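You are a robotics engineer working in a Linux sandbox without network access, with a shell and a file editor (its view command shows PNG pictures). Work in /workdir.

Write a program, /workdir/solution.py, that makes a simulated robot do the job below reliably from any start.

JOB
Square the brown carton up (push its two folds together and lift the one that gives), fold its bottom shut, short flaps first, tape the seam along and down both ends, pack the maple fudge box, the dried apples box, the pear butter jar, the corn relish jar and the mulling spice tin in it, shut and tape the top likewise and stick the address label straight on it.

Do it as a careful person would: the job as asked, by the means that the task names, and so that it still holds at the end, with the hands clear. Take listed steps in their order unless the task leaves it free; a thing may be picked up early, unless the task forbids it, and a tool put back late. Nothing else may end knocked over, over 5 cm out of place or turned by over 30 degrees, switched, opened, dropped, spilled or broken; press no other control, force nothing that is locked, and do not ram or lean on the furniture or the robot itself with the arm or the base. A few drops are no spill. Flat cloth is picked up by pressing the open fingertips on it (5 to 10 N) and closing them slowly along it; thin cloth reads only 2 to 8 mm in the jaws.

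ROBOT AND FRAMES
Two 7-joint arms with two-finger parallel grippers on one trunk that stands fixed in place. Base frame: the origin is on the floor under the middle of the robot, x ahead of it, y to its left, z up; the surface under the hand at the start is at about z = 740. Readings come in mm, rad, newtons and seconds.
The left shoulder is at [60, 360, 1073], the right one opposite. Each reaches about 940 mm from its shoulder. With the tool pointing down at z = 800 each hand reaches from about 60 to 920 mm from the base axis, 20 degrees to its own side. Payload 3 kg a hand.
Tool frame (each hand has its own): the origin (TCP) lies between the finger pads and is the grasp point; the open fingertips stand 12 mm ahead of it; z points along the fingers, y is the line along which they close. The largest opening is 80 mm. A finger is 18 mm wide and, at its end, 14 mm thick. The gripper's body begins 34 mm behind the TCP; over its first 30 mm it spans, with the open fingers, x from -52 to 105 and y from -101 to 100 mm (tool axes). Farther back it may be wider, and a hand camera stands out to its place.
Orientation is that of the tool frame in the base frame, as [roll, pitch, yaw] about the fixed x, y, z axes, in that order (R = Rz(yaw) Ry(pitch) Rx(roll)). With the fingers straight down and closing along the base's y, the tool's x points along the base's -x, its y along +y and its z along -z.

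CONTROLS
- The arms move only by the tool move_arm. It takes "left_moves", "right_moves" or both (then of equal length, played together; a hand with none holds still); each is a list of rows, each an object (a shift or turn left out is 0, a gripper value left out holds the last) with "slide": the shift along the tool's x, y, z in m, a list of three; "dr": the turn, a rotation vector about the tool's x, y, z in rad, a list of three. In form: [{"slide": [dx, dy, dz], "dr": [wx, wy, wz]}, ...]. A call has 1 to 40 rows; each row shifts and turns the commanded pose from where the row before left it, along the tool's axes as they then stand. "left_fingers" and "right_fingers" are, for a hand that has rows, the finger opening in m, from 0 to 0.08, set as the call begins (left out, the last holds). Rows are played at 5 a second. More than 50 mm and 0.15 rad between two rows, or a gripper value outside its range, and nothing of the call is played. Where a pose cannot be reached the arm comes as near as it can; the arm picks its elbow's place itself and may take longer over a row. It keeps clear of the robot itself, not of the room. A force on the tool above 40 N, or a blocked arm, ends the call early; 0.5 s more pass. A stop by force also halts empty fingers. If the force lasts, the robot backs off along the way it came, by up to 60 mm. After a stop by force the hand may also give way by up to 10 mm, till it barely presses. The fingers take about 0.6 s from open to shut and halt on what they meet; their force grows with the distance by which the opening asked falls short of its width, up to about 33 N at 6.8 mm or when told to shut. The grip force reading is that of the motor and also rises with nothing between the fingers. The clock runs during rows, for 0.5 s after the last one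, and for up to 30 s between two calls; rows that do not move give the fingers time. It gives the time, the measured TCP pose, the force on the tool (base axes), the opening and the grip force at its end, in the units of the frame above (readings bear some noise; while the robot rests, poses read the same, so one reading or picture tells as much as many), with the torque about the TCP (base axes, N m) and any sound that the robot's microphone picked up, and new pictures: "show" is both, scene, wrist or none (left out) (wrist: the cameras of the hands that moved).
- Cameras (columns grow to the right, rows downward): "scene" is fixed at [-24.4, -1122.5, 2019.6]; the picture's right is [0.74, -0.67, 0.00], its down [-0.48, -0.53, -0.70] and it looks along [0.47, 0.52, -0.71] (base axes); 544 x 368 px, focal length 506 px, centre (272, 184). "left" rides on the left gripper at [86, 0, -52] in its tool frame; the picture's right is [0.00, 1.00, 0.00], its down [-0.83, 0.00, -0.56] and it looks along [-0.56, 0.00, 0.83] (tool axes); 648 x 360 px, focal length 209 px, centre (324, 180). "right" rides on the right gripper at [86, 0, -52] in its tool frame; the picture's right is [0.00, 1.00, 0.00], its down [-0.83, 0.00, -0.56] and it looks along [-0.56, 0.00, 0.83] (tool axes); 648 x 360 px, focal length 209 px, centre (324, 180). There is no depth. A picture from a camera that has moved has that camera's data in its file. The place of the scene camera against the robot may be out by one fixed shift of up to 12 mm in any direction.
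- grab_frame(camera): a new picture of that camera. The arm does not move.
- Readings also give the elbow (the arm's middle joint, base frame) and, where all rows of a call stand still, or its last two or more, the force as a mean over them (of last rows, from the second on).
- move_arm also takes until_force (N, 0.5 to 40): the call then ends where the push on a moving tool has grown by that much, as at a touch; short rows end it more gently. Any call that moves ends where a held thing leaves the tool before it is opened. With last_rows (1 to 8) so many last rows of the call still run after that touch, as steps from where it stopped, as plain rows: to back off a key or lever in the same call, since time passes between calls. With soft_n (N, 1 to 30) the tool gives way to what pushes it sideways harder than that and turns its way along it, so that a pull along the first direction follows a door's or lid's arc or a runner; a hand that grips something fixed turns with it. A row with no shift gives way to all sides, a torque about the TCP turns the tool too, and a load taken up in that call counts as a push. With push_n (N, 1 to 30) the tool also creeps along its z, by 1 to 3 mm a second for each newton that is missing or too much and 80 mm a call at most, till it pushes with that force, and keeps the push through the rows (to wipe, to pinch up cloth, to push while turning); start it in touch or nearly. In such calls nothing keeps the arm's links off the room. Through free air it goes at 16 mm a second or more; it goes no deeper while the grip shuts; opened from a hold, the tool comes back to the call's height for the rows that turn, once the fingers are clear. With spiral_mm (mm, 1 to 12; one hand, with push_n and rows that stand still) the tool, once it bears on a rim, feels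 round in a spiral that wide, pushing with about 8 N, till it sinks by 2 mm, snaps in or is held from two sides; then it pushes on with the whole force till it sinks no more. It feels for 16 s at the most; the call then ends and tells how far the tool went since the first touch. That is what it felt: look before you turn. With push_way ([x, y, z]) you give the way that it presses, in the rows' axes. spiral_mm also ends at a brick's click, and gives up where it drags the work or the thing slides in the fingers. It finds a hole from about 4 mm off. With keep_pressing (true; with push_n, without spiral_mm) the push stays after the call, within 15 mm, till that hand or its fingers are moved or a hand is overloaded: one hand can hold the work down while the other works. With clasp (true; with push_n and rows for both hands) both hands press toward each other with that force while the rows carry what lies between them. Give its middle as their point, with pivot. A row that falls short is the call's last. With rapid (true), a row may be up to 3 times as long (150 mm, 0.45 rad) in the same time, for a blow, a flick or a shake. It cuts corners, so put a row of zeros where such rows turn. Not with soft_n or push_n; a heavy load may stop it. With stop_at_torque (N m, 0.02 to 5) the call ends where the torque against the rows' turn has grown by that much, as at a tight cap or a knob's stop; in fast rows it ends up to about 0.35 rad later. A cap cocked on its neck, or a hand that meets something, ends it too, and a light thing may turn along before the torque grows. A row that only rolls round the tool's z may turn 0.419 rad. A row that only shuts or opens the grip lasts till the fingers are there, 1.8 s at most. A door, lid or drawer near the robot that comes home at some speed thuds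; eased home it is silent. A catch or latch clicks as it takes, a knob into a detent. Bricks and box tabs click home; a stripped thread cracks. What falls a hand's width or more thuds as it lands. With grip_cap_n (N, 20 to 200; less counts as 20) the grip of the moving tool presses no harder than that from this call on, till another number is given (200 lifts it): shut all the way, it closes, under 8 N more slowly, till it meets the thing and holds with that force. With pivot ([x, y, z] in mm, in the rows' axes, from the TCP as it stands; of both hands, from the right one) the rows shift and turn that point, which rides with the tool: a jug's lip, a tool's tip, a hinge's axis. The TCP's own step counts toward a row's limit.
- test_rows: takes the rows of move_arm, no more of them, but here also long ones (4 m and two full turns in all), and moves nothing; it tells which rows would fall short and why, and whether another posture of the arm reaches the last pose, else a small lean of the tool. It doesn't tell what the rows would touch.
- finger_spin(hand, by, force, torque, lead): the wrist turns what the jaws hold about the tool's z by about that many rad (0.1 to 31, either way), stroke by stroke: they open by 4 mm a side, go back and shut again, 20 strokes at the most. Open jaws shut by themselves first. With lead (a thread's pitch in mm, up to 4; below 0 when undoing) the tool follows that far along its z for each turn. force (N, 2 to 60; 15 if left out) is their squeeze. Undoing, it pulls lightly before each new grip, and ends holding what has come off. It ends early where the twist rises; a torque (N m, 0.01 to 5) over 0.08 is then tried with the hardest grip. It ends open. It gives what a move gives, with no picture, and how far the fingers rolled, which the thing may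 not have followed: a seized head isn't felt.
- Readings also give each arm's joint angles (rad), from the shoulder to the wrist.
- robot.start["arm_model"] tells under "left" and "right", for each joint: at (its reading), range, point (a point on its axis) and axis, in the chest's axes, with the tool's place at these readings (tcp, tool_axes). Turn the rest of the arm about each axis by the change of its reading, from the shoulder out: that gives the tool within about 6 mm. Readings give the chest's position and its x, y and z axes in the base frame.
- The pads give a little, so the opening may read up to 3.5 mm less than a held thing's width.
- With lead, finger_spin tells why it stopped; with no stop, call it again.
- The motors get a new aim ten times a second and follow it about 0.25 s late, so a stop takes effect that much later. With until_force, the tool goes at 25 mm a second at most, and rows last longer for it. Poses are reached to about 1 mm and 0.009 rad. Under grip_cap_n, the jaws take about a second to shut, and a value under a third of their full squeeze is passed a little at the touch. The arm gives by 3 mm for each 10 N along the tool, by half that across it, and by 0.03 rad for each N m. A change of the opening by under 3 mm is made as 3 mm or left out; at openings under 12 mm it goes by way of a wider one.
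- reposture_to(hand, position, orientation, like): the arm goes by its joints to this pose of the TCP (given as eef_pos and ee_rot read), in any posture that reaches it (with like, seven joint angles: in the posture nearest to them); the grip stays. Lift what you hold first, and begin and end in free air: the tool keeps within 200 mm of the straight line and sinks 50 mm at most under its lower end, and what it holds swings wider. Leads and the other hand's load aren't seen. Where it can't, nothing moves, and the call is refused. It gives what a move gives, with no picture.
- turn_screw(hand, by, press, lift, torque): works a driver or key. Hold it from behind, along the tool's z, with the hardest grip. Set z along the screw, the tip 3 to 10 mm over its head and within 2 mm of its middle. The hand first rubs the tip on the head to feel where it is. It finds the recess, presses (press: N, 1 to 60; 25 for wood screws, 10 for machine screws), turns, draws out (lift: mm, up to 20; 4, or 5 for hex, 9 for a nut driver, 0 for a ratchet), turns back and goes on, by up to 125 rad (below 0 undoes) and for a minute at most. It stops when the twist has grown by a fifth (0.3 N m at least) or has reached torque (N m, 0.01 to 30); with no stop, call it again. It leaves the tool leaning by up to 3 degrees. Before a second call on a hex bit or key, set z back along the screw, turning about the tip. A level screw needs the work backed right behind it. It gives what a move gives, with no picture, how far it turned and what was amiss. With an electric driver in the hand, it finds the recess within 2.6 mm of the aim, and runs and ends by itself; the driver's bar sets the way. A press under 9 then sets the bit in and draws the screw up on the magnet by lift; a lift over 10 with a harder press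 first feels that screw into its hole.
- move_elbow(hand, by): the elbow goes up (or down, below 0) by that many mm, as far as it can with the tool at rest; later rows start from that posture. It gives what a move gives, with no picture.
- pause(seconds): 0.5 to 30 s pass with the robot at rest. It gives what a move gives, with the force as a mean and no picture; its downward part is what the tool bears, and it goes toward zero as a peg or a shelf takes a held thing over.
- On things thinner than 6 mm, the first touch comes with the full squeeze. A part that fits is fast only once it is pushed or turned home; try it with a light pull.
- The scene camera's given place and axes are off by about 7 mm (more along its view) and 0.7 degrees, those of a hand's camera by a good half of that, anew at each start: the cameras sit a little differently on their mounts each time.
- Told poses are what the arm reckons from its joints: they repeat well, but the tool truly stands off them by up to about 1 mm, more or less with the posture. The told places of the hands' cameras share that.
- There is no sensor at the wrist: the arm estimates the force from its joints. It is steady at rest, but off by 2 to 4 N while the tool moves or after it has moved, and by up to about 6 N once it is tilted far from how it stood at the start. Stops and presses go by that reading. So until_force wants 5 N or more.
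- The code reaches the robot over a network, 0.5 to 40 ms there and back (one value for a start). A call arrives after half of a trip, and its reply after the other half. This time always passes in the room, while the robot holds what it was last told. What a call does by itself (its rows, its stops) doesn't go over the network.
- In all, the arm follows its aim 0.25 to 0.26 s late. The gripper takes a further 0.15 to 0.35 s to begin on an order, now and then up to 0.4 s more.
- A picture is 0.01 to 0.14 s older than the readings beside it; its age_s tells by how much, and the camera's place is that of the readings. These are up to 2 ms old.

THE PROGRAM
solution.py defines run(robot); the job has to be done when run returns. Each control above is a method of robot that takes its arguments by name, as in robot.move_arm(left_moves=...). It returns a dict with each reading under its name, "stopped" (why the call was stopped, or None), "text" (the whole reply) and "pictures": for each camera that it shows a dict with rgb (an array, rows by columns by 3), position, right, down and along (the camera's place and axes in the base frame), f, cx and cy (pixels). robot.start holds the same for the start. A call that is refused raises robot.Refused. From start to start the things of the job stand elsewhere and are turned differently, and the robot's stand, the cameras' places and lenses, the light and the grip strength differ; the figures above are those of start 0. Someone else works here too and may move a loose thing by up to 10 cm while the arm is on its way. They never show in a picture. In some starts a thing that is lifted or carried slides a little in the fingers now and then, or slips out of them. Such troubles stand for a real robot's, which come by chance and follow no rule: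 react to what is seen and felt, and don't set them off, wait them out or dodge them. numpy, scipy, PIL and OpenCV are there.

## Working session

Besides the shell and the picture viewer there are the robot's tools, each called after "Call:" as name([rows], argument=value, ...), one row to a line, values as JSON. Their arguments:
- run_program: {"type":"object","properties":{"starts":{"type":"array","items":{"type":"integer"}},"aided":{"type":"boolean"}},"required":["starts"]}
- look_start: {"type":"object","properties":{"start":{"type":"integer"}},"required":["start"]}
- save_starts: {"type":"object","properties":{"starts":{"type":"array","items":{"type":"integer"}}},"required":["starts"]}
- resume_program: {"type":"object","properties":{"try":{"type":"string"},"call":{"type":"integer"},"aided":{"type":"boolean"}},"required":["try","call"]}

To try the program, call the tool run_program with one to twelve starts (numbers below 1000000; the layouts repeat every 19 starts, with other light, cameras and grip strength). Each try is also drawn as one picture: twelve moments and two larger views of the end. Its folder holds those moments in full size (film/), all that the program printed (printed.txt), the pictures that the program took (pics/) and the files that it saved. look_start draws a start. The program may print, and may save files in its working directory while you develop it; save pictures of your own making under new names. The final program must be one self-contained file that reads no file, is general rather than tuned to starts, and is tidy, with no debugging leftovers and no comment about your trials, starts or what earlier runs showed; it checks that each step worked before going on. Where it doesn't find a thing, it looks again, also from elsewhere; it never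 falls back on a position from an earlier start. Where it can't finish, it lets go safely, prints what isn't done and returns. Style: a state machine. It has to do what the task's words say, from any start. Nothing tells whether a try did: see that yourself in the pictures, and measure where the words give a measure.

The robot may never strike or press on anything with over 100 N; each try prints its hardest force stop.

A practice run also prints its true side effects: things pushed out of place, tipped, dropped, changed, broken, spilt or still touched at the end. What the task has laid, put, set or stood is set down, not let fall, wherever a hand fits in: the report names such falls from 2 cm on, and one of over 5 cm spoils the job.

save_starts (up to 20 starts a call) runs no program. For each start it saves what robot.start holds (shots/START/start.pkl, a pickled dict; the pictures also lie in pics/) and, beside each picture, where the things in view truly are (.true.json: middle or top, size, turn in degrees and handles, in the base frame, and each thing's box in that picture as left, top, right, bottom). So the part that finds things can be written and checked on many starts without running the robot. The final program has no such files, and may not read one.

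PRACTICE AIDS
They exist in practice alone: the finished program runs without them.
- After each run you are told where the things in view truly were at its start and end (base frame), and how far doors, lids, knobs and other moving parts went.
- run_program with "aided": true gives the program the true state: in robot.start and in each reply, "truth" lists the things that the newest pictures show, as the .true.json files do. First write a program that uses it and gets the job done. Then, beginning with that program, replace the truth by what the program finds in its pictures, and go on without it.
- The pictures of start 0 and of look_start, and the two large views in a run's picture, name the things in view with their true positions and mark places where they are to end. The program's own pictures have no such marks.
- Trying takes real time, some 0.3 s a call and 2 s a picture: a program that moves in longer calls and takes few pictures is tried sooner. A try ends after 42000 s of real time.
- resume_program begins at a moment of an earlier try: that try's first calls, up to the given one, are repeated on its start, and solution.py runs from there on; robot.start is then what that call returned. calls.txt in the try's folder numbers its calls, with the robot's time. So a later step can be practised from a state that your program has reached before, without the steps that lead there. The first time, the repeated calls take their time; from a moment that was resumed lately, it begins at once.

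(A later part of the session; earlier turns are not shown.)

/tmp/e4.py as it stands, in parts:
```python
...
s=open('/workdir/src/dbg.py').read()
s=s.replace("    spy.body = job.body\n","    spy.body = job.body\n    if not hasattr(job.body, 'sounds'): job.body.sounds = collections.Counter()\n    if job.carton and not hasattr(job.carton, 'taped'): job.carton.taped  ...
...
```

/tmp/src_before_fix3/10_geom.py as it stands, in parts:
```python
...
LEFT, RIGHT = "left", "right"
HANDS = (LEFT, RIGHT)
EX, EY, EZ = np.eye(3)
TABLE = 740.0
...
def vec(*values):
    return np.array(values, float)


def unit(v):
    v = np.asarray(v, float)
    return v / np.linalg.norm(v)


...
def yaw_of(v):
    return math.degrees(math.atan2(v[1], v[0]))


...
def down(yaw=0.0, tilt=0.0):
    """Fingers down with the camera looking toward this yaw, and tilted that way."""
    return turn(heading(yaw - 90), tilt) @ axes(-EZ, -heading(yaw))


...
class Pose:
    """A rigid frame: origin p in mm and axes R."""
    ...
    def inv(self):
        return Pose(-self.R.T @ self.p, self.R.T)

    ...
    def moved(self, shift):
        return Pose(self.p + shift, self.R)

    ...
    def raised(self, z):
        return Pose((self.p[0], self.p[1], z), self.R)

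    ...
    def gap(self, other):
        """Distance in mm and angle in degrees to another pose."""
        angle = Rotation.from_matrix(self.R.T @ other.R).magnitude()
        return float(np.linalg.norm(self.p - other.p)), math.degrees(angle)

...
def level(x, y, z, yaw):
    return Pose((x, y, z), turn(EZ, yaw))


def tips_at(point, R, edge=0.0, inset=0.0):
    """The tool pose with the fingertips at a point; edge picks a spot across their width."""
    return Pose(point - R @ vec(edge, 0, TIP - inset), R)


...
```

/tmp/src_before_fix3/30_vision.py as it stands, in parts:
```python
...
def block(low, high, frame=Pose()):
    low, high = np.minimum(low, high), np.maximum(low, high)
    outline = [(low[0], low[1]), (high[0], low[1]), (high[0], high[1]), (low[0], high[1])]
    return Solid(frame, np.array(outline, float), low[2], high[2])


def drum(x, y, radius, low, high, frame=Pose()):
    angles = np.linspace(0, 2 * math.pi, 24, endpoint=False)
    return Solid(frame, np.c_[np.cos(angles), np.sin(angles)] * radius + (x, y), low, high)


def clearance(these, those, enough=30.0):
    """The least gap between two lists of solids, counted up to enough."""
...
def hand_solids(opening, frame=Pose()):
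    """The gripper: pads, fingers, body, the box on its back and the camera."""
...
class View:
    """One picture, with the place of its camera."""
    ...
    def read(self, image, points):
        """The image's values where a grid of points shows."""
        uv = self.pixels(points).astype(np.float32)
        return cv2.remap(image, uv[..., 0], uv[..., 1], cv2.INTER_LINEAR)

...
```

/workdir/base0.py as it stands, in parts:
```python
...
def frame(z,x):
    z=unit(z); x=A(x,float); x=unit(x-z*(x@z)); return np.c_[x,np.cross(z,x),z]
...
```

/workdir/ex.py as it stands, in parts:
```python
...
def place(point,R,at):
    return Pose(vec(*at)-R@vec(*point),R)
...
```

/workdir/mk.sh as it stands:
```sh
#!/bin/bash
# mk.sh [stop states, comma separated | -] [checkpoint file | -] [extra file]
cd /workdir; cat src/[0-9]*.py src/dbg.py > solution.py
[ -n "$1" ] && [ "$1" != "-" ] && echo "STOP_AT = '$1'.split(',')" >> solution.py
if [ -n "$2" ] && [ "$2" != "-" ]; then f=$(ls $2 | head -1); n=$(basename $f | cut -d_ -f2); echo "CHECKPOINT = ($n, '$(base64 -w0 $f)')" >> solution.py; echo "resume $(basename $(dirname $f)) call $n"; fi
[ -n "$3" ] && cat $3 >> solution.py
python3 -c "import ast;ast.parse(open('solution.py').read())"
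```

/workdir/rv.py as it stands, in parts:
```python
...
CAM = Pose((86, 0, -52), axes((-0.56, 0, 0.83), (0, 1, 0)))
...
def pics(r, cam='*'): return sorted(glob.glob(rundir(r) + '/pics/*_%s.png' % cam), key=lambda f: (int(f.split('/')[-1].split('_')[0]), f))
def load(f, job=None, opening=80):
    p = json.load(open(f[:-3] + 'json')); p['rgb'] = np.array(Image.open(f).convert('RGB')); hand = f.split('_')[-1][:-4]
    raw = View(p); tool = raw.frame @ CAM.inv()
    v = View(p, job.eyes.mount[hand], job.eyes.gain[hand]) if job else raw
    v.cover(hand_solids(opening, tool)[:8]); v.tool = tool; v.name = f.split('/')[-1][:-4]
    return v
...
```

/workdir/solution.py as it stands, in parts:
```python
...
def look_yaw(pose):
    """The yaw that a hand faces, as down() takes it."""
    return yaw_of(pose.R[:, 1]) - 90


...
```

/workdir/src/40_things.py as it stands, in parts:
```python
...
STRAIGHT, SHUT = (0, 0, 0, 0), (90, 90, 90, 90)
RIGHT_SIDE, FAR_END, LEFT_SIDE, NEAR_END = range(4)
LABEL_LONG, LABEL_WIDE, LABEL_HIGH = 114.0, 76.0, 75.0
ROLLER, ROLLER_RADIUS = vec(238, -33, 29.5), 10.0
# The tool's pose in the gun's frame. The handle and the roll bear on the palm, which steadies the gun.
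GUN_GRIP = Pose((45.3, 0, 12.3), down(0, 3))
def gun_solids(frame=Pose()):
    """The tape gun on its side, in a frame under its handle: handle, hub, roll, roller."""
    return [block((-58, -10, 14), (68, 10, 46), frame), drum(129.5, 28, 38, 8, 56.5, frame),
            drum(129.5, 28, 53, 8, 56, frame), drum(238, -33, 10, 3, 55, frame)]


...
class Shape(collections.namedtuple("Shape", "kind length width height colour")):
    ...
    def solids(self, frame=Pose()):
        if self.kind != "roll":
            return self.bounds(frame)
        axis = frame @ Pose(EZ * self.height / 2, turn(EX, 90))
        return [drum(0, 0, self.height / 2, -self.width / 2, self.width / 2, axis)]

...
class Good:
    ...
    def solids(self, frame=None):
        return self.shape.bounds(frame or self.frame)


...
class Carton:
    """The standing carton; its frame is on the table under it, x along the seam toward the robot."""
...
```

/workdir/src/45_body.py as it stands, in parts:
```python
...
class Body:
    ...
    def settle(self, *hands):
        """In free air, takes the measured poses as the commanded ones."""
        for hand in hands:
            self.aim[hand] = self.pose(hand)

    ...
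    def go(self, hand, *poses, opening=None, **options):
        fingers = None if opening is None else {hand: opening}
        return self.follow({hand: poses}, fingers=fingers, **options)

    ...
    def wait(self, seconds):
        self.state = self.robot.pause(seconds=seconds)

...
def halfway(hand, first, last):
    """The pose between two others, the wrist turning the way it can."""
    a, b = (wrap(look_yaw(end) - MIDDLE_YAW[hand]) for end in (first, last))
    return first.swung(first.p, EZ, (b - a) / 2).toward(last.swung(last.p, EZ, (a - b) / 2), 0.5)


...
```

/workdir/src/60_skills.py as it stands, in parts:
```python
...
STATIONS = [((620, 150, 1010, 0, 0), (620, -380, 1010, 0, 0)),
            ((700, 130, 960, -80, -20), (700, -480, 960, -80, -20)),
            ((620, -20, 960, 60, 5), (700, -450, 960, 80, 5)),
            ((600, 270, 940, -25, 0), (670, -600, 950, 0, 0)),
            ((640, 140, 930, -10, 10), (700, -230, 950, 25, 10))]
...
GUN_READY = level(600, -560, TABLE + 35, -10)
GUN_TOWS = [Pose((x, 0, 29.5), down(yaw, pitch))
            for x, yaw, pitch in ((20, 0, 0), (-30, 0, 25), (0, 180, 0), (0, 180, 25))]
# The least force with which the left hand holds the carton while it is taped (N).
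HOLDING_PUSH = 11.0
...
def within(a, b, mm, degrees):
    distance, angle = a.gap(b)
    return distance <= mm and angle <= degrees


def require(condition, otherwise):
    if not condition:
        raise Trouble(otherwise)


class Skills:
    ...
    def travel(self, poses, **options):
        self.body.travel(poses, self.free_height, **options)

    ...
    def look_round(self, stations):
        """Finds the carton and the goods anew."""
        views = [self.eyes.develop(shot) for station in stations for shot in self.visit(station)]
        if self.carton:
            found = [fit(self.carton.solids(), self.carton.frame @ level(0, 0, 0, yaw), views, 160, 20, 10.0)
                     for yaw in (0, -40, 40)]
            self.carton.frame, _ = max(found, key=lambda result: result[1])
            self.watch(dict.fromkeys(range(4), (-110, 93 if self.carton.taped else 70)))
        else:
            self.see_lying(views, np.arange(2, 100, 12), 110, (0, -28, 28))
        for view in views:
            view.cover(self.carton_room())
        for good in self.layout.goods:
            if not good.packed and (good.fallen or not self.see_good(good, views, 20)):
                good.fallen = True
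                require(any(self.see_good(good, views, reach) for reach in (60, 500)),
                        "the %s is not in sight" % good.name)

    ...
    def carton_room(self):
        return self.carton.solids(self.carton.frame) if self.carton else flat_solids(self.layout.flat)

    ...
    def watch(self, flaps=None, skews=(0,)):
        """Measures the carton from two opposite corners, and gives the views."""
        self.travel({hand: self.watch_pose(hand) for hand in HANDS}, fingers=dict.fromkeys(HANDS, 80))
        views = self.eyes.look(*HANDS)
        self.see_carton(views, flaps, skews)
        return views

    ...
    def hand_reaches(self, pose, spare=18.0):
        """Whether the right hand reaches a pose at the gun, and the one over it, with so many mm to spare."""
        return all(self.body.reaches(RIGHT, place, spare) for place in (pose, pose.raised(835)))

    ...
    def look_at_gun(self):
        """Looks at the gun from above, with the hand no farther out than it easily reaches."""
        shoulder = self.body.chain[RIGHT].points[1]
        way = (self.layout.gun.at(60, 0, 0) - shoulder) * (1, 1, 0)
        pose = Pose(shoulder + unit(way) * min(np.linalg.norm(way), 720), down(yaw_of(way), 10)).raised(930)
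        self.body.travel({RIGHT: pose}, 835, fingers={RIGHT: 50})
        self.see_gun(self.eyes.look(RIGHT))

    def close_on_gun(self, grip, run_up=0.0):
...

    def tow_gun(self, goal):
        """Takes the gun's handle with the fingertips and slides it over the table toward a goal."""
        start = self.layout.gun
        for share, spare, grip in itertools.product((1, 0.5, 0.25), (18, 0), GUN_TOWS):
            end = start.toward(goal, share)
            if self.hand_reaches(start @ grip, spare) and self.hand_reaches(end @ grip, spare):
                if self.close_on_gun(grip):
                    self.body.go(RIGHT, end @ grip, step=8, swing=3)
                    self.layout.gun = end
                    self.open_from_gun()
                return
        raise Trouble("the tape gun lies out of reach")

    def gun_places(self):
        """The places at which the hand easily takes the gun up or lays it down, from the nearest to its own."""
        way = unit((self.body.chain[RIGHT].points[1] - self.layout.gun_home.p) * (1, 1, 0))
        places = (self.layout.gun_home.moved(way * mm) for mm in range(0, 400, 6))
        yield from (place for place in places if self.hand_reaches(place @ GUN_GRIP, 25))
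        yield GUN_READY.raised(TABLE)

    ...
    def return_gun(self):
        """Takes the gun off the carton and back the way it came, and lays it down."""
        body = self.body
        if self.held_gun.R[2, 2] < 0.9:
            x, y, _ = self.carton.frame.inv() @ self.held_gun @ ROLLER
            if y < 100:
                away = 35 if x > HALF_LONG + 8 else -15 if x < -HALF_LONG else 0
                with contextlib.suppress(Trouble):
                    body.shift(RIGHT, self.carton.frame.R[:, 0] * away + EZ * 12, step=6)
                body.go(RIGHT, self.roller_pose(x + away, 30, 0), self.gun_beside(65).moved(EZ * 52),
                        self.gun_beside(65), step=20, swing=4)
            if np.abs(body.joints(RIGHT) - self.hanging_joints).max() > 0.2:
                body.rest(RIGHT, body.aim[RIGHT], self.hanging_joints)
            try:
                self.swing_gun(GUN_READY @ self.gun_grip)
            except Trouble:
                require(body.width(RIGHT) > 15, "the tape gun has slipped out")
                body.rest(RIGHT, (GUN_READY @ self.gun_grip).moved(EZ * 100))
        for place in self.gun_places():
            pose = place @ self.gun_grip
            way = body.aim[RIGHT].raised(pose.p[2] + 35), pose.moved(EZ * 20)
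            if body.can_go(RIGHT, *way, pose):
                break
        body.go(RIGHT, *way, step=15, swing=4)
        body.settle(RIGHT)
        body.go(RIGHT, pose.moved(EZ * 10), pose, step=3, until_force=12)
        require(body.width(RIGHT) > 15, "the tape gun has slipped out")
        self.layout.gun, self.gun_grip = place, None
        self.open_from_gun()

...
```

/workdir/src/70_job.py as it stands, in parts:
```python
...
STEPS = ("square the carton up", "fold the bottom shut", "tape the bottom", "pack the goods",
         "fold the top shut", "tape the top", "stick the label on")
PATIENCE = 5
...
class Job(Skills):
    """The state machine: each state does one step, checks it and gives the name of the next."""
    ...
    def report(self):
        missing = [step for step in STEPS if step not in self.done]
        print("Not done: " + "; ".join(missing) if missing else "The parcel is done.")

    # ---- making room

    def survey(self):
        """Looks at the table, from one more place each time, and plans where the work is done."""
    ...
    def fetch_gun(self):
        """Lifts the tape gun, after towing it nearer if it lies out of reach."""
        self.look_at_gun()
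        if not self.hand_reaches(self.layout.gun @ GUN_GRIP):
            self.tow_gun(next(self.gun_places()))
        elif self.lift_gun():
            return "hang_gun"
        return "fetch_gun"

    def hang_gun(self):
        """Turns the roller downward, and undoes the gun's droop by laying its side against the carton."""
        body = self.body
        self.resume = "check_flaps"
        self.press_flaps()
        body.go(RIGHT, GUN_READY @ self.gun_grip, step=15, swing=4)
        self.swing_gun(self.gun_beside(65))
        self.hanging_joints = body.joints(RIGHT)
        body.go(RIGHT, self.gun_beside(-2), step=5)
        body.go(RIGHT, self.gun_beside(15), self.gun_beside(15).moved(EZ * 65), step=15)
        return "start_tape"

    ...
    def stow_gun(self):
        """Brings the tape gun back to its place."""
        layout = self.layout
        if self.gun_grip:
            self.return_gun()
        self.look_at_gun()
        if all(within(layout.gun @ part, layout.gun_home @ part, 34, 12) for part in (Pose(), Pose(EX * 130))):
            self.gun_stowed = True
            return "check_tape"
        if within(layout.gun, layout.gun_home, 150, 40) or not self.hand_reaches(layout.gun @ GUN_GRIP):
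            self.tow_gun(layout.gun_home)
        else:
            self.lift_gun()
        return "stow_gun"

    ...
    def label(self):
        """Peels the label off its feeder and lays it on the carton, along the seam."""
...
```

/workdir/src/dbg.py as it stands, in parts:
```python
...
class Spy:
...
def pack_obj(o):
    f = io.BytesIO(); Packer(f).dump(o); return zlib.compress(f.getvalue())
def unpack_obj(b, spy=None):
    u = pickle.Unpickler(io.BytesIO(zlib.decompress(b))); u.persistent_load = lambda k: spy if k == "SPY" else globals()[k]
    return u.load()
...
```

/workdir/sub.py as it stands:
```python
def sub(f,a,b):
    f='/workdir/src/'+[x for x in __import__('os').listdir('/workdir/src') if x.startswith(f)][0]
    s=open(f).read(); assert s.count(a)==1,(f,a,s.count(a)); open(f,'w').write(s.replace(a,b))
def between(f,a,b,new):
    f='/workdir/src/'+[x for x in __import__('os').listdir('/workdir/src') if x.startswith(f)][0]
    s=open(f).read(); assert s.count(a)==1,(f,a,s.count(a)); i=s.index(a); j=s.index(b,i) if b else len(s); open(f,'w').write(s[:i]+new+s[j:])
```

```bash
cd /workdir && rm -rf src_v3 && cp -r src src_v3 && cat > e.py <<'E'
from sub import *
sub('40','''ROLLER, ROLLER_RADIUS = vec(238, -33, 29.5), 10.0
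''','''ROLLER, ROLLER_RADIUS, HUB = vec(238, -33, 29.5), 10.0, vec(129.5, 28, 56.5)
''')
sub('40','''    return [block((-58, -10, 14), (68, 10, 46), frame), drum(129.5, 28, 38, 8, 56.5, frame),
            drum(129.5, 28, 53, 8, 56, frame), drum(238, -33, 10, 3, 55, frame)]
''','''    return [block((-58, -10, 14), (68, 10, 46), frame), drum(*HUB[:2], 38, 8, HUB[2], frame),
            drum(*HUB[:2], 53, 8, 56, frame), drum(*ROLLER[:2], ROLLER_RADIUS, 3, 55, frame)]
''')
sub('60','''    def tow_gun(self, goal):
''','''    def room_at(self, pose, opening):
        """The right hand's clearance from the carton at a pose, and from the left hand."""
        return clearance(hand_solids(opening, pose), self.carton_room() + self.body.solids(LEFT))

    def gun_is_free(self):
        return self.room_at(self.layout.gun @ GUN_GRIP, 50) > 15

    def draw_gun_off(self):
        """Draws a gun that lies too close to the carton away from it, with the fingertips on its hub."""
        body, hub = self.body, self.layout.gun @ HUB
        poses = [tips_at(hub, down(yaw, 20), edge=9) for yaw in range(0, 181, 10)]
        poses = [pose for pose in poses if self.hand_reaches(pose)]
        require(poses, "the tape gun lies out of reach")
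        pose = max(poses, key=lambda pose: self.room_at(pose, 0))
        shift = unit((GUN_READY @ HUB - hub) * (1, 1, 0)) * 130
        self.travel({RIGHT: pose.moved(EZ * 45)}, fingers={RIGHT: 0})
        require(body.go(RIGHT, pose.moved(EZ * 10), step=5, until_force=12), "the fingers met the tape gun")
        self.gun_stowed = False
        body.go(RIGHT, pose.moved(-EZ * 4), pose.moved(shift - EZ * 4), step=4)
        self.layout.gun = self.layout.gun.moved(shift)
        body.shift(RIGHT, EZ * 60, step=15)

    def gun_way(self, end, lift):
        """The poses that carry the gun on its side to an end, at some lift over it, and turn it only there."""
        start = self.body.aim[RIGHT].raised(end.p[2] + lift)
        there = Pose(end.p + EZ * lift, start.R)
        return start, there, halfway(RIGHT, there, end), end

    def tow_gun(self, goal):
''')
sub('60','''            way = body.aim[RIGHT].raised(pose.p[2] + 35), pose.moved(EZ * 20)
''','''            way = self.gun_way(pose.moved(EZ * 20), 15)
''')
sub('70','''        if not self.hand_reaches(self.layout.gun @ GUN_GRIP):
            self.tow_gun(next(self.gun_places()))
''','''        if not self.gun_is_free():
            self.draw_gun_off()
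        elif not self.hand_reaches(self.layout.gun @ GUN_GRIP):
            self.tow_gun(next(self.gun_places()))
''')
sub('70','''        body.go(RIGHT, GUN_READY @ self.gun_grip, step=15, swing=4)
''','''        body.go(RIGHT, *self.gun_way(GUN_READY @ self.gun_grip, 0), step=15, swing=4)
''')
sub('70','''        """Brings the tape gun back to its place."""
        layout = self.layout
        if self.gun_grip:
            self.return_gun()
''','''        """Brings the tape gun back to its place; one that is needed no more is left if it cannot be had."""
        layout = self.layout
        if self.gun_grip:
            self.return_gun()
        elif self.carton.lower == SHUT and (self.troubles["stow_gun"] == PATIENCE or self.visits["stow_gun"] > 20):
            return "check_tape"
''')
sub('70','''        if within(layout.gun, layout.gun_home, 150, 40) or not self.hand_reaches(layout.gun @ GUN_GRIP):
''','''        if not self.gun_is_free():
            self.draw_gun_off()
        elif within(layout.gun, layout.gun_home, 150, 40) or not self.hand_reaches(layout.gun @ GUN_GRIP):
''')
sub('70','''        missing = [step for step in STEPS if step not in self.done]
''','''        missing = [step for step in STEPS if step not in self.done]
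        if not self.gun_stowed:
            missing.append("put the tape gun back")
''')
E
python3 e.py && grep -n "HUB\|def fit" -A0 src/*.py; ls runs | tail -5; ls shots | tr '\n' ' '; ls runs/113_start214/pics | grep png | head -14 | tr '\n' ' '; cat runs/113_start214/pics/002_left.json
```

```text
src/30_vision.py:305:def fit(solids, frame, views, reach, swing, spacing=6.0, keep=4):
--
src/40_things.py:21:ROLLER, ROLLER_RADIUS, HUB = vec(238, -33, 29.5), 10.0, vec(129.5, 28, 56.5)
--
src/40_things.py:28:    return [block((-58, -10, 14), (68, 10, 46), frame), drum(*HUB[:2], 38, 8, HUB[2], frame),
src/40_things.py:29:            drum(*HUB[:2], 53, 8, 56, frame), drum(*ROLLER[:2], ROLLER_RADIUS, 3, 55, frame)]
--
src/60_skills.py:406:        body, hub = self.body, self.layout.gun @ HUB
--
src/60_skills.py:411:        shift = unit((GUN_READY @ HUB - hub) * (1, 1, 0)) * 130
--
src/dbg.py:58:def fit(*a, **k):
113_start212
113_start214
113_start217
113_start218
113_start221
0 1 10 11 12 13 14 15 16 17 18 2 202 3 4 5 6 7 8 9 000_left.png 000_right.png 000_scene.png 002_left.png 003_right.png 006_left.png 007_right.png 010_left.png 011_right.png 017_left.png 028_left.png 031_left.png 042_left.png 045_left.png {"position": [534.7, 149.9, 1062.2], "right": [-0.0007, 1.0, 0.0005], "down": [0.8276, 0.0003, 0.5615], "along": [0.5615, 0.0008, -0.8276], "f": 209.4, "cx": 324.0, "cy": 180.0, "age_s": 0.018}
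```

Call:
save_starts(starts=[214])

```text
shots/214: start.pkl, pics/000_scene.true.json, pics/000_right.true.json, pics/000_left.true.json
```

```bash
cd /workdir && cat > e.py <<'E'
from sub import *
sub('60','''    def room_at(self, pose, opening):
        """The right hand's clearance from the carton at a pose, and from the left hand."""
        return clearance(hand_solids(opening, pose), self.carton_room() + self.body.solids(LEFT))

    def gun_is_free(self):
        return self.room_at(self.layout.gun @ GUN_GRIP, 50) > 15
''','''    def gun_is_free(self):
        """Whether the carton leaves the hand room to turn and to come down over the gun's handle."""
        return clearance([drum(*GUN_GRIP.p[:2], 115, 0, 200, self.layout.gun)], self.carton_room()) > 10
''')
sub('60','''        pose = max(poses, key=lambda pose: self.room_at(pose, 0))
        shift = unit((GUN_READY @ HUB - hub) * (1, 1, 0)) * 130
''','''        obstacles = self.carton_room() + body.solids(LEFT)
        pose = max(poses, key=lambda pose: clearance(hand_solids(0, pose), obstacles))
        shift = unit((OPEN_TABLE - hub) * (1, 1, 0)) * 130
''')
sub('60','''GUN_TOWS = [''','''GUN_TOWS = [''')
sub('60','''# The least force with which''','''# The point toward which a gun is drawn that lies against the carton.
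OPEN_TABLE = vec(720, -900, TABLE)
# The least force with which''')
sub('60','''        pose = Pose(shoulder + unit(way) * min(np.linalg.norm(way), 720), down(yaw_of(way), 10)).raised(930)
        self.body.travel({RIGHT: pose}, 835, fingers={RIGHT: 50})
''','''        pose = Pose(shoulder + unit(way) * min(np.linalg.norm(way), 720), down(yaw_of(way), 10))
        height = 930 if self.gun_is_free() else self.free_height
        self.body.travel({RIGHT: pose.raised(height)}, 835, fingers={RIGHT: 50})
''')
E
python3 e.py && cat > mk214.py <<'E'
from rv import *
import os
S=pickle.load(open('shots/214/start.pkl','rb'))
class R: start=S
j=Job(R)
fs=[f for f in pics('113_start214') if not f.split('/')[-1].startswith('000')][:6]
for f in fs:
    p=json.load(open(f[:-3]+'json')); p['rgb']=np.array(Image.open(f).convert('RGB')); hand=f.split('_')[-1][:-4]
    tool=View(p).frame@CAM.inv()
    j.shots.append((hand,p,hand_solids(80,tool)[:8])); j.tools.append((tool,79.9))
Job.visit=lambda s,st:[]
import builtins
STATIONS[:]=STATIONS[:3]
print(j.survey())
L=j.layout; print(L.front,L.left,L.gun.p,L.gun.yaw,L.label.p,L.tape_site.p)
for g in L.goods: g.packed=True
c=j.carton=Carton(level(585,-229,TABLE,153),90); c.lower=SHUT; c.upper=list(SHUT); c.taped=True
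j.done=set(STEPS[:5]); j.state=j.resume='stow_gun'; j.troubles['stow_gun']=1; j.gun_stowed=False
L.gun=level(600,-400,TABLE,0)
j.body.robot=Spy(R); j.body.state={k:v for k,v in S.items() if k not in('pictures','truth')}
os.makedirs('ck214',exist_ok=True); open('ck214/ck_446_stow_gun.bin','wb').write(pack_obj(j))
E
time python3 mk214.py && cat > h_214.py <<'E'
def HOOK(job):
    job.body.wait(0.5); job.body.settle(*HANDS)
E
./mk.sh - ck214/ck_446_stow_gun.bin h_214.py
```

```text
clear
541.0 399.0 [ 778.6 -642.8  740. ] 29.457964066639462 [826.9  25.  740. ] [ 622. -170.  740.]
resume  call 
Traceback (most recent call last):
  File "/workdir/mk214.py", line 20, in <module>
    j.body.robot=Spy(R); j.body.state={k:v for k,v in S.items() if k not in('pictures','truth')}
                 ~~~^^^
  File "/workdir/src/dbg.py", line 15, in __init__
    s.robot, s.n, s.start, s.Refused, s.t, s.last = robot, n, robot.start, robot.Refused, 0, ""
                                                                           ^^^^^^^^^^^^^
AttributeError: type object 'R' has no attribute 'Refused'

real	0m23.694s
user	0m18.233s
sys	0m0.765s
ls: cannot access 'ck214/ck_446_stow_gun.bin': No such file or directory
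basename: missing operand
Try 'basename --help' for more information.
dirname: missing operand
Try 'dirname --help' for more information.
basename: missing operand
Try 'basename --help' for more information.
cat: h_214.py: No such file or directory
Traceback (most recent call last):
  File "<string>", line 1, in <module>
    import ast;ast.parse(open('solution.py').read())
               ~~~~~~~~~^^^^^^^^^^^^^^^^^^^^^^^^^^^^
SyntaxError: invalid syntax
```

```bash
cd /workdir && sed -i 's/^class R: start=S$/class R: start=S; Refused=Exception/' mk214.py && python3 mk214.py && cat > h_214.py <<'E'
def HOOK(job):
    job.body.wait(0.5); job.body.settle(*HANDS)
E
./mk.sh - ck214/ck_446_stow_gun.bin h_214.py
```

```text
clear
541.0 399.0 [ 778.6 -642.8  740. ] 29.457964066639462 [826.9  25.  740. ] [ 622. -170.  740.]
resume ck214 call 446
```

Call:
resume_program(try="113_start214", call=446, aided=true)

```text
start 214: the program ran to its end; ended at 1629 s after 259 calls; force stops 0; side effects: maple fudge box was let fall 4 cm into its place; dried apples box was let fall 3 cm into its place; pear butter jar was let fall 3 cm into its place; corn relish jar was let fall 2 cm into its place; mulling spice tin was let fall 4 cm into its place; picture: runs/115_start214/film.png
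truly, at the start (base frame, mm): brown carton middle [785.0, -216.0, 742.0], turned -87.0 degrees; maple fudge box middle [577.0, 129.0, 758.0], turned 86.0 degrees; brown carton inside top [736.0, -219.0, 818.0], turned -87.0 degrees; dried apples box middle [767.0, 192.0, 762.0], turned 100.0 degrees; pear butter jar middle [686.0, -45.0, 763.0], turned -136.0 degrees; corn relish jar middle [750.0, 60.0, 763.0], turned -175.0 degrees; mulling spice tin middle [676.0, 140.0, 760.0], turned 108.0 degrees; address label middle [880.0, 4.0, 815.0], turned -110.0 degrees; label feeder middle [905.0, -5.0, 777.0], turned -110.0 degrees; brown carton front bottom flap middle [692.0, -221.0, 742.0], turned to 0.0 degrees (shut 90.0, open 0.0); brown carton back bottom flap middle [700.0, -371.0, 751.0], turned to 0.0 degrees (shut 90.0, open 0.0); brown carton left bottom flap middle [694.0, -191.0, 748.0], turned to 0.0 degrees (shut 90.0, open 0.0); brown carton right bottom flap middle [706.0, -401.0, 744.0], turned to -0.0 degrees (shut 90.0, open 0.0); brown carton left wall middle [784.0, -186.0, 748.0], turned to 2.0 degrees (shut 90.0, open 0.0); brown carton back wall middle [794.0, -366.0, 751.0], turned to 178.0 degrees (shut 90.0, open 0.0); brown carton right wall middle [795.0, -396.0, 744.0], turned to 2.0 degrees (shut 90.0, open 0.0)
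truly, at the end (base frame, mm): brown carton middle [593.0, -234.0, 797.0], turned 154.0 degrees; address label middle [880.0, 4.0, 815.0], turned -110.0 degrees; red tape gun middle [640.0, -303.0, 769.0], turned 163.0 degrees; brown carton front top flap middle [610.0, -199.0, 853.0], turned to 89.9 degrees (shut 90.0, open 0.0); brown carton left top flap middle [685.0, -195.0, 849.0], turned to 89.7 degrees (shut 90.0, open 0.0); brown carton right top flap middle [563.0, -132.0, 849.0], turned to 89.7 degrees (shut 90.0, open 0.0); brown carton left wall middle [720.0, -210.0, 797.0], turned to 87.6 degrees (shut 90.0, open 0.0); brown carton back top flap middle [638.0, -127.0, 853.0], turned to 90.0 degrees (shut 90.0, open 0.0); brown carton right wall middle [528.0, -116.0, 797.0], turned to 87.6 degrees (shut 90.0, open 0.0)
truly, parts that move: brown carton front bottom flap turns from 90 (shut) to 0 (open) degrees: 0 at the start, -3.6 to 90.2 on the way, 90 at the end; brown carton back bottom flap turns from 90 (shut) to 0 (open) degrees: 0 at the start, -0.4 to 90.3 on the way, 90 at the end; brown carton left bottom flap turns from 90 (shut) to 0 (open) degrees: 0 at the start, 0 to 111.6 on the way, 89.7 at the end; brown carton right bottom flap turns from 90 (shut) to 0 (open) degrees: -0 at the start, -0 to 114.5 on the way, 89.7 at the end; brown carton left wall turns from 90 (shut) to 0 (open) degrees: 2 at the start, 2 to 91 on the way, 87.6 at the end; brown carton back wall turns from 90 (shut) to 0 (open) degrees: 178 at the start, 45 to 178 on the way, 92.4 at the end; brown carton right wall turns from 90 (shut) to 0 (open) degrees: 2 at the start, 2 to 135 on the way, 87.6 at the end; brown carton back top flap turns from 90 (shut) to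 0 (open) degrees: 0 at the start, -151.2 to 90.3 on the way, 90 at the end
stow gun: the fingers met the tape gun
stow gun: the fingers met the tape gun
stow gun: the fingers met the tape gun
stow gun: the fingers met the tape gun
A stretch of tape is missing.
check flaps: a long flap is not down
shut again: the step does not come to an end
shut again: the step does not come to an end
shut again: the step does not come to an end
shut again: the step does not come to an end
shut again: the step does not come to an end
shut again: the step does not come to an end
Not done: tape the top; stick the label on; put the tape gun back
ended #705 t=1629
```

```bash
cd /workdir && cut -c1-230 runs/115_start214/log.txt | head -120
```

```text
  #447 t=1026 
== stow_gun #447 t=1026 [-18  80  69  83 -17  51 -88] [-11  -8  -2 129   0  58 -13]
  #448 t=1029 R[ 660 -400  974] e[ 0.3  0.4 -0.7] F[ 2.1 -0.3  0.6] w50.0 
 >#449 see_gun [ 733.6 -312.9] 162.5 true - sc0.43 2.8s
  #450 t=1036 R[ 606 -300  857] e[-0.5 -0.   0.7] F[ 2.4 -2.6 -1.3] w0.0 g22 
  #451 t=1038 R[ 606 -301  827] e[ 0.2 -0.6  6.4] F[ 0.4 -2.4  3.5] w0.0 stopped in row 8 (right hand): the force on the tool changed by as much as was asked; the commanded pose now lies on the row's line, as far along as the tool
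   (21 s)
== recover #451 t=1038 [-18  80  69  83 -17  51 -88] [  2  22   4 139   5  -2  -9]
  #452 t=1040 
  #453 t=1042 R[ 606 -300  828] e[ 0.  -0.1  0. ] F[ 1.9 -0.2 -0.2] w23.9 
  #454 t=1043 R[ 596 -302  854] e[-0.   0.3 -1.2] F[1.6 0.1 0.8] w23.9 
  #455 t=1045 R[ 595 -302 1034] e[-0.6  0.5 -0.3] F[ 1.3 -2.2 -1.6] w23.9 
  #456 t=1047 repose R[ 540 -481 1060] e[ -56.1 -178.7   24.9] F[1.4 0.  0.1] w23.9 
   (12 s)
== stow_gun #456 t=1047 [-18  80  69  83 -17  51 -88] [ -6  -8  -6 129  -1  58 -13]
  #457 t=1050 R[ 676 -294  975] e[0.1 1.  0.5] F[ 1.  -1.3 -0.8] w50.0 
 >#458 see_gun [ 733.2 -312.4] 162.6 true - sc0.76 1.1s
  #459 t=1055 R[ 605 -300  855] e[-0.3 -0.2 -0.9] F[ 1.9 -0.7 -0.6] w0.0 g19 
  #460 t=1057 R[ 606 -300  827] e[-0.  -0.2  5.9] F[ 1.3 -2.5  2.4] w0.0 stopped in row 7 (right hand): the force on the tool changed by as much as was asked; the commanded pose now lies on the row's line, as far along as the tool
   (16 s)
== recover #460 t=1057 [-18  80  68  83 -17  51 -88] [  1  23   4 139   3  -1  -7]
  #461 t=1059 
  #462 t=1060 R[ 606 -300  827] e[0.  0.1 0.3] F[ 1.8 -0.7  0.6] w23.9 
  #463 t=1061 R[ 595 -302  855] e[-0.5 -0.4 -0.4] F[ 2.1 -0.4 -0.6] w23.9 
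  #464 t=1064 R[ 595 -301 1035] e[-0.4  0.6  0.5] F[ 2.2 -0.1 -0.4] w23.9 
  #465 t=1066 repose R[ 541 -479 1060] e[ -54.8 -177.6   25.2] F[ 1.7 -1.  -0.9] w23.9 
   (13 s)
== stow_gun #465 t=1066 [-18  80  68  83 -17  51 -88] [ -6  -8  -6 129  -1  58 -13]
  #466 t=1070 R[ 676 -296  975] e[ 0.  -1.3  0.4] F[1.3 0.2 1.3] w50.0 
 >#467 see_gun [ 733.2 -312.4] 162.6 true - sc0.76 0.9s
  #468 t=1074 R[ 606 -300  855] e[ 0.2 -0.3 -0.8] F[ 3.4 -1.4  0.2] w0.0 g20 
  #469 t=1076 R[ 606 -299  827] e[-0.   0.2  6. ] F[ 2.3 -0.6  0.4] w0.0 stopped in row 7 (right hand): the force on the tool changed by as much as was asked; the commanded pose now lies on the row's line, as far along as the tool
   (13 s)
== recover #469 t=1076 [-18  80  68  83 -17  51 -88] [  1  23   4 139   3  -2  -7]
  #470 t=1078 
  #471 t=1080 R[ 605 -300  827] e[ 0.  -0.2  0.3] F[ 1.9 -0.3  0.1] w23.9 
  #472 t=1081 R[ 596 -301  856] e[0.7 0.2 0.7] F[ 1.8 -0.2 -1. ] w23.9 
  #473 t=1083 R[ 596 -300 1035] e[1.  1.1 0.1] F[0.8 0.1 0.1] w23.9 
  #474 t=1085 repose R[ 540 -480 1060] e[ -55.2 -179.    25.3] F[ 2.6 -0.4  0.2] w23.9 
   (8 s)
== stow_gun #474 t=1085 [-18  80  68  83 -17  51 -88] [ -7  -8  -6 129  -1  58 -13]
  #475 t=1088 R[ 676 -295  975] e[ 0.5 -0.2  0.4] F[ 0.6  0.8 -1.2] w50.0 
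 >#476 see_gun [ 733.7 -312.4] 162.5 true - sc0.76 1.1s
  #477 t=1093 R[ 606 -299  855] e[ 0.1  0.2 -0.6] F[ 1.8 -1.1  1.2] w0.0 g18 
  #478 t=1095 R[ 606 -299  827] e[0.3 0.5 6.2] F[ 1.  -1.2  0.6] w0.0 stopped in row 7 (right hand): the force on the tool changed by as much as was asked; the commanded pose now lies on the row's line, as far along as the tool go
   (11 s)
== recover #478 t=1095 [-18  80  68  83 -17  51 -88] [  0  23   5 138   1  -1  -6]
  #479 t=1097 
  #480 t=1098 R[ 606 -299  827] e[0. 0. 0.] F[ 1.  -1.4  0.6] w23.9 
  #481 t=1099 R[ 596 -301  855] e[-0.6 -0.3 -0.1] F[ 1.9 -1.8 -1.6] w23.9 
  #482 t=1102 R[ 595 -301 1034] e[-1.2  0.  -0.3] F[ 2.4 -1.2 -1.3] w23.9 
  #483 t=1104 repose R[ 540 -479 1060] e[ -56.  -178.6   25. ] F[ 2.4  0.9 -0.6] w23.9 
   (6 s)
== stow_gun #483 t=1104 [-18  80  68  83 -17  51 -88] [-11  -8  -2 129   0  58 -13]
   (0 s)
== check_tape #483 t=1104 [-18  80  68  83 -17  51 -88] [-11  -8  -2 129   0  58 -13]
  #484 t=1106 L[643 -69 887] e[0.3 1.2 0.7] F[-0.4 -2.3 -1.5] w20.0 
  #485 t=1111 L[ 520  331 1060] e[-0.5  1.2  0.1] F[-0.5 -1.6 -0.1] w79.9 
  #486 t=1115 repose L[ 520  330 1060] e[ 0.  -1.7 -0.2] F[-1.3 -1.3 -0.1] w79.9 
  #487 t=1121 L[524 -63 986] e[0.7 0.2 1.4] F[-0.2  0.3 -0.6] w79.9 R[ 646 -396  984] e[-0.3 -0.6 -0.2] F[ 1.4 -0.1  1.1] w79.9 
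 >#489 see_carton [ 627.1 -163.6] 154.8 sk90 [90 90 90 90] true [-1.4 78.3 57. ] yaw-1 tilt90 ft89 kt90 kw92 lt89 rb89 rt89 rw87 sc0.38 3.0s
 > tape_shown [ 65.   0. 100.]
   (15 s)
== long_flaps #489 t=1121 [ 23  19  20 106  -8  54 -19] [  -3   11    0  116    0   51 -115]
   (0 s)
== shut_again #489 t=1121 [ 23  19  20 106  -8  54 -19] [  -3   11    0  116    0   51 -115]
  #490 t=1127 L[ 569 -145  958] e[-0.6 -0.3 -0.1] F[-2.  -0.5  1.8] w79.9 R[ 539 -421  975] e[ 0.  -0.5  0.1] F[ 1.6  0.  -0.5] w79.9 
 >#492 see_carton [ 629.1 -165.7] 154.1 sk90 [90 90 90 90] true [ 0.4 77.3 57. ] yaw-0 tilt90 fb90 ft89 kt90 kw92 lt89 rb89 rt89 rw87 sc0.35 2.7s
  #493 t=1131 L[ 570 -145  914] e[-0.1 -0.4  0.5] F[-0.2  0.8  0.7] w79.9 
  #494 t=1134 L[ 571 -145  869] e[1.2 0.1 8.3] F[-3.   4.9 16.8] w79.9 
   (13 s)
== check_flaps #494 t=1134 [ 47  36  -4 105 -31  12  49] [ -7  -4  -3 140  21  41 -91]
  #495 t=1136 R[ 692 -329  985] e[-1.3  1.   0.3] F[ 0.9 -0.5  1.2] w79.9 
 >#497 see_carton [ 625.5 -159.8] 170.3 sk90 [81 90  8 90] true [17.4 79.3 57. ] yaw-16 tilt90 fb90 ft89 kt90 kw92 lt89 rb89 rt89 rw87 sc0.31 2.9s
   (9 s)
== recover #497 t=1136 [ 47  36  -4 105 -31  12  48] [   0   19    2  105   -1   55 -109]
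  #498 t=1141 
  #499 t=1143 R[ 693 -330 1015] e[ 0.1 -0.5 -0.3] F[ 0.8 -1.4  1.4] w79.9 
  #500 t=1143 R[ 693 -330 1034] e[ 0.1 -0.6 -0.7] F[ 0.7 -0.6  0.9] w79.9 
  #501 t=1146 repose R[ 540 -480 1060] e[-153.1 -150.3   25.3] F[ 2.4 -1.1 -0.2] w79.9 
  #502 t=1148 L[ 558 -139  887] e[-0.1 -0.2 -9. ] F[-0.7  0.4  0.9] w79.9 
  #503 t=1150 L[ 559 -139 1026] e[ 0.9 -0.4 -9. ] F[-0.5 -1.9 -0.5] w79.9 
  #504 t=1151 repose L[ 519  330 1060] e[-38.8 468.7  25.2] F[-0.1 -1.2 -0.1] w79.9 
  #505 t=1154 L[ 620  150 1010] e[ 0.1 -0.4 -0.4] F[-1.   0.2 -0.7] w79.9 R[ 620 -380 1009] e[ 0.3 -0.2 -0.6] F[ 1.3 -0.7 -1. ] w79.9 
  #508 t=1157 L[700 130 974] e[ 0.2  0.2 -0.3] F[-1.7  0.4 -1.2] w79.9 R[ 700 -480  975] e[0.5 0.4 0.2] F[ 1.1  0.6 -0.6] w79.9 
  #511 t=1163 L[619 -19 974] e[-0.6  0.6 -0.6] F[-1.5 -0.8  0.2] w79.9 R[ 700 -450  975] e[0. 0. 0.] F[ 1.2 -1.   0. ] w79.9 
  #514 t=1189 L[558   3 985] e[0.4 0.2 0. ] F[-0.6 -0.3 -0.2] w79.9 R[ 690 -326  986] e[0.4 0.2 0.9] F[ 2.3 -0.9  1.2] w79.9 
 >#516 see_carton [ 625. -160.] 155.5 sk90 [ 73 -23  86 -22] true [-1.6 80.7 57. ] yaw-1 tilt90 ft89 kt90 kw92 lt89 lw87 rt89 rw87 sc0.38 3.9s
   (84 s)
== long_flaps #516 t=1189 [ 17  17  19 110  -6  53 -26] [ -13   19   17  105   -6   55 -105]
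   (0 s)
== shut_again #516 t=1189 [ 17  17  19 110  -6  53 -26] [ -13   19   17  105   -6   55 -105]
  #517 t=1196 L[ 568 -142  958] e[ 0.  -0.  -0.6] F[-0.1  0.   1.3] w79.9 R[ 540 -418  974] e[-0.6 -0.1 -0.9] F[ 1.9 -0.6 -1.3] w79.9 
 >#519 see_carton [ 654.2 -117.5] 153.8 sk90 [ 73 -23  86 -22] true [  3.3 131.6  57. ] yaw+0 tilt90 fb90 ft89 kt90 kw92 lt89 rb89 rt89 rw87 sc0.29 2.8s
   (10 s)
== shut_again #519 t=1196 [ 42  26   1 107 -27  21  42] [-22  -4  12 140  23  42 -92]
  #520 t=1200 L[597 -97 958] e[-0.6  0.2  0.3] F[-0.2 -0.1  1.1] w79.9 R[ 562 -373  975] e[0.5 0.1 0.6] F[ 1.1 -0.2 -0.7] w79.9 
 >#522 see_carton [ 627.9 -165.8] 153.1 sk90 [ 73 -23  86 -22] true [ 0.3 76.6 57. ] yaw+1 tilt90 ft89 kb90 kt90 kw92 lt89 rb89 rt89 rw87 sc0.27 3.5s
   (9 s)
== shut_again #522 t=1200 [ 36  25   3 110 -24  18  34] [-19  -2  15 138  22  40 -85]
  #523 t=1205 L[ 572 -146  958] e[ 0.7 -0.4  0.3] F[-1.5  0.1  1.1] w79.9 R[ 532 -420  974] e[-0.4  0.5 -0.2] F[ 2.3 -0.8  0.6] w79.9 
 >#525 see_carton [ 653.7 -117.4] 153.6 sk90 [ 73 -23  86 -22] true [  2.5 131.5  57. ] yaw+0 tilt90 fb90 ft89 kt90 kw92 lt89 rb89 rt89 rw87 sc0.30 3.0s
   (9 s)
== shut_again #525 t=1205 [ 41  27   2 106 -26  21  39] [-21  -5  11 141  23  42 -90]
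  #526 t=1210 L[596 -97 959] e[-0.7  0.6  0.9] F[-1.8 -1.1  0.9] w79.9 R[ 561 -373  975] e[ 0.1 -0.2  0. ] F[ 1.1 -0.6  0. ] w79.9 
 >#528 see_carton [ 627.5 -166.5] 152.8 sk90 [ 73 -23  86 -22] true [-0.3 75.8 57. ] yaw+1 tilt90 ft89 kb90 kt90 kw92 lt89 rb89 rt89 rw87 sc0.28 3.3s
   (8 s)
== shut_again #528 t=1210 [ 36  25   3 110 -24  18  33] [-18  -2  14 138  22  39 -84]
  #529 t=1215 L[ 572 -146  958] e[ 0.8 -0.5 -0.6] F[-0.7  0.8  1.4] w79.9 R[ 531 -421  974] e[ 0.1 -0.3 -0.2] F[1.7 0.7 0.1] w79.9 
 >#531 see_carton [ 650.3 -115.2] 154.2 sk90 [ 73 -23  86 -22] true [ -0.1 131.9  57. ] yaw-0 tilt90 fb90 ft89 kt90 kw92 lt89 rb89 rt89 rw87 sc0.29 3.3s
   (9 s)
== shut_again #531 t=1215 [ 41  27   3 106 -26  21  39] [-21  -5  10 141  23  42 -91]
  #532 t=1220 L[594 -95 958] e[0.3 0.5 0.4] F[-1.1  0.4  1.1] w79.9 R[ 560 -372  975] e[ 0.1 -0.1  0. ] F[ 1.9 -1.   2.2] w79.9 
 >#534 see_carton [ 627.3 -166.1] 152.5 sk90 [ 73 -23  86 -22] true [-0.9 76.1 57. ] yaw+1 tilt90 ft89 kb90 kt90 kw92 lt89 rb89 rt89 rw87 sc0.27 3.6s
   (9 s)
== shut_again #534 t=1220 [ 36  24   3 111 -24  18  35] [-18  -2  13 138  22  40 -85]
  #535 t=1225 L[ 571 -145  958] e[ 0.1  0.1 -0.5] F[ 0.8 -0.5  0.1] w79.9 R[ 529 -419  975] e[-0.1  0.6  0.2] F[ 1.4 -1.3  0.5] w79.9 
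 >#537 see_carton [ 649.8 -115.3] 154.1 sk90 [ 73 -23  86 -22] true [ -0.8 131.6  57. ] yaw-0 tilt90 fb90 ft89 kt90 kw92 lt89 rb89 rt89 rw87 sc0.28 3.3s
   (9 s)
== shut_again #537 t=1225 [ 41  27   3 106 -26  20  39] [-20  -6  10 142  23  41 -90]
```

View /workdir/runs/115_start214/film.png

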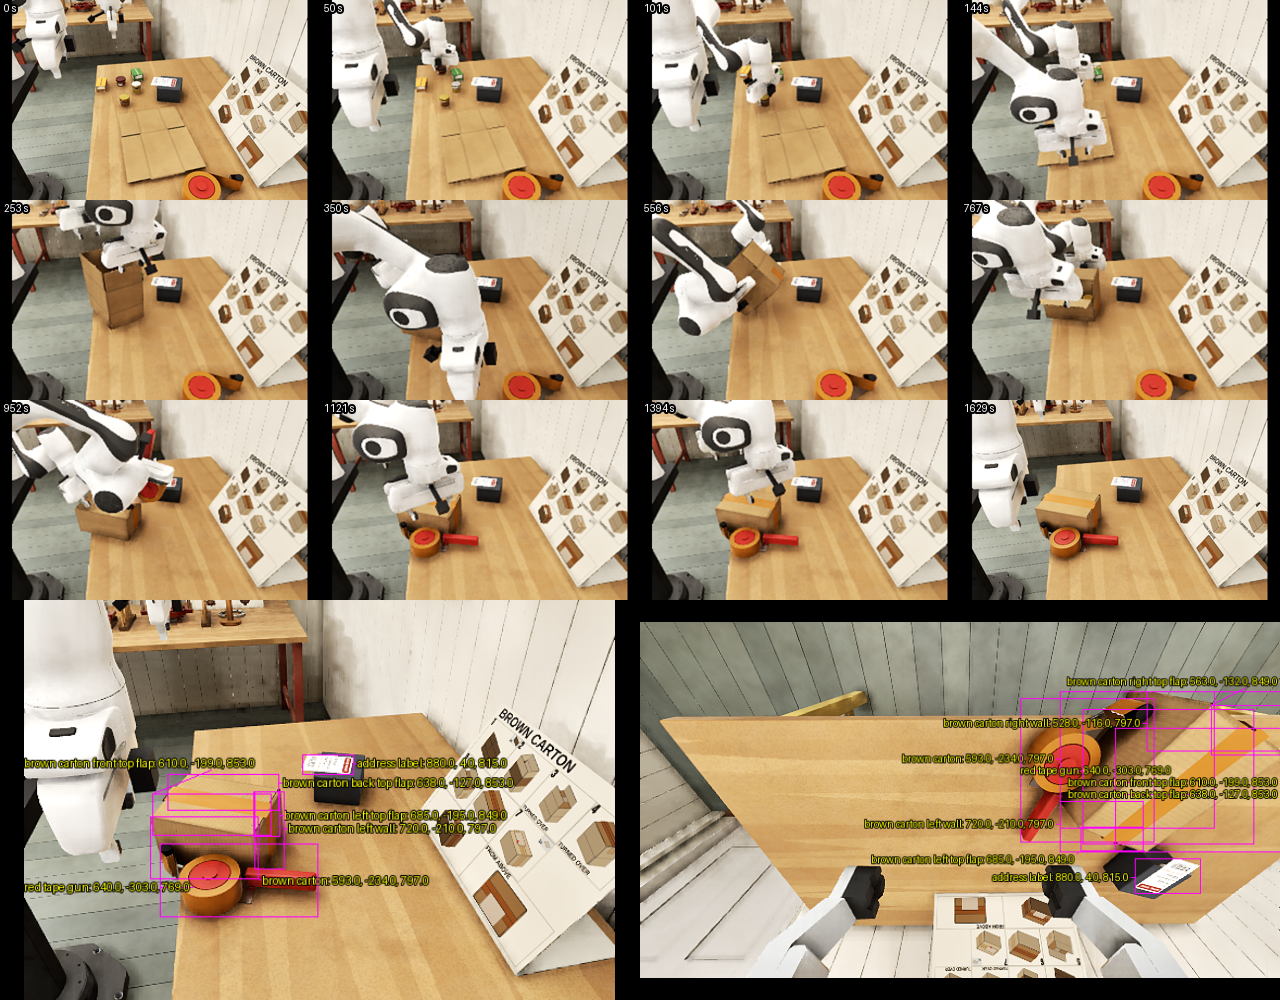

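```bash
cd /workdir && ls -l --time-style=full-iso runs/115_start214 | awk '{print $7,$9}' | cut -c1-8,19- | sort | sed -n '2,3p;$p'; cat > e.py <<'E'
from sub import *
between('60','    def gun_way(self, end, lift):','    def tow_gun','''    def gun_way(self, start, end):
        """The poses that carry the gun on its side to an end; a wide turn is made only there, clear of the carton."""
        if start.gap(end)[1] < 60:
            return [end]
        there = Pose(end.p, start.R).raised(max(start.p[2], end.p[2]))
        return [there, halfway(RIGHT, there, end), end]

''')
sub('60','''            way = self.gun_way(pose.moved(EZ * 20), 15)
''','''            start = body.aim[RIGHT].raised(pose.p[2] + 35)
            way = [start] + self.gun_way(start, pose.moved(EZ * 20))
''')
sub('70','''*self.gun_way(GUN_READY @ self.gun_grip, 0), step''','''*self.gun_way(body.aim[RIGHT], GUN_READY @ self.gun_grip), step''')
sub('60','''            self.watch(dict.fromkeys(range(4), (-110, 93 if self.carton.taped else 70)))
''','''            flaps = (RIGHT_SIDE, LEFT_SIDE) if self.carton.taped else range(4)
            self.watch(dict.fromkeys(flaps, (-110, 93 if self.carton.taped else 70)))
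''')
E
python3 e.py && python3 - <<'E'
from rv import *
j=unpack_obj(open('ck214/ck_446_stow_gun.bin','rb').read())
j.carton.frame=level(621,-162,TABLE,153)
class R: start=None; Refused=Exception
j.body.robot=Spy(R)
open('ck214/ck_446_stow_gun.bin','wb').write(pack_obj(j))
j.layout.gun=level(733.3,-312.4,TABLE,162.6); hub=j.layout.gun@HUB
print(hub, j.carton.frame.inv()@hub, j.gun_is_free())
for yaw in range(0,181,10):
    p=tips_at(hub,down(yaw,20),edge=9); print(yaw, round(clearance(hand_solids(0,p),j.carton_room())), j.hand_reaches(p), end='; ')
E
./mk.sh label,long_flaps ck214/ck_446_stow_gun.bin h_214.py
```

```text
00:00:00 calls.txt
00:00:00 film.png
06:31:38 film
[ 601.4 -300.4  796.5] [-45.3 132.2  56.5] False
0 -11 True; 10 -10 True; 20 -9 True; 30 -5 True; 40 6 True; 50 18 True; 60 19 True; 70 19 True; 80 19 True; 90 10 True; 100 -1 True; 110 -8 True; 120 -11 True; 130 -11 True; 140 -11 True; 150 -11 True; 160 -11 True; 170 -11 True; 180 -11 False; resume ck214 call 446
```

```bash
cd /workdir && cat src/[0-9]*.py > solution.py && cp solution.py final_v4.py && python3 - <<'E'
import solution as s, pickle, numpy as np
class R: start=pickle.load(open('shots/214/start.pkl','rb')); Refused=Exception
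j=s.Job(R)
a=s.level(700,-600,775,20)@s.GUN_GRIP; b=s.GUN_READY@s.GUN_GRIP
print(len(j.gun_way(a,b)), [round(s.look_yaw(p)) for p in j.gun_way(s.level(700,-450,775,190)@s.GUN_GRIP,b)])
E
python3 -m pyflakes solution.py 2>/dev/null | head; awk 'length>120' solution.py | wc -l; diff final_v3.py final_v4.py | grep -c '^[<>]'
```

```text
1 [-170, -270, -10]
0
62
```

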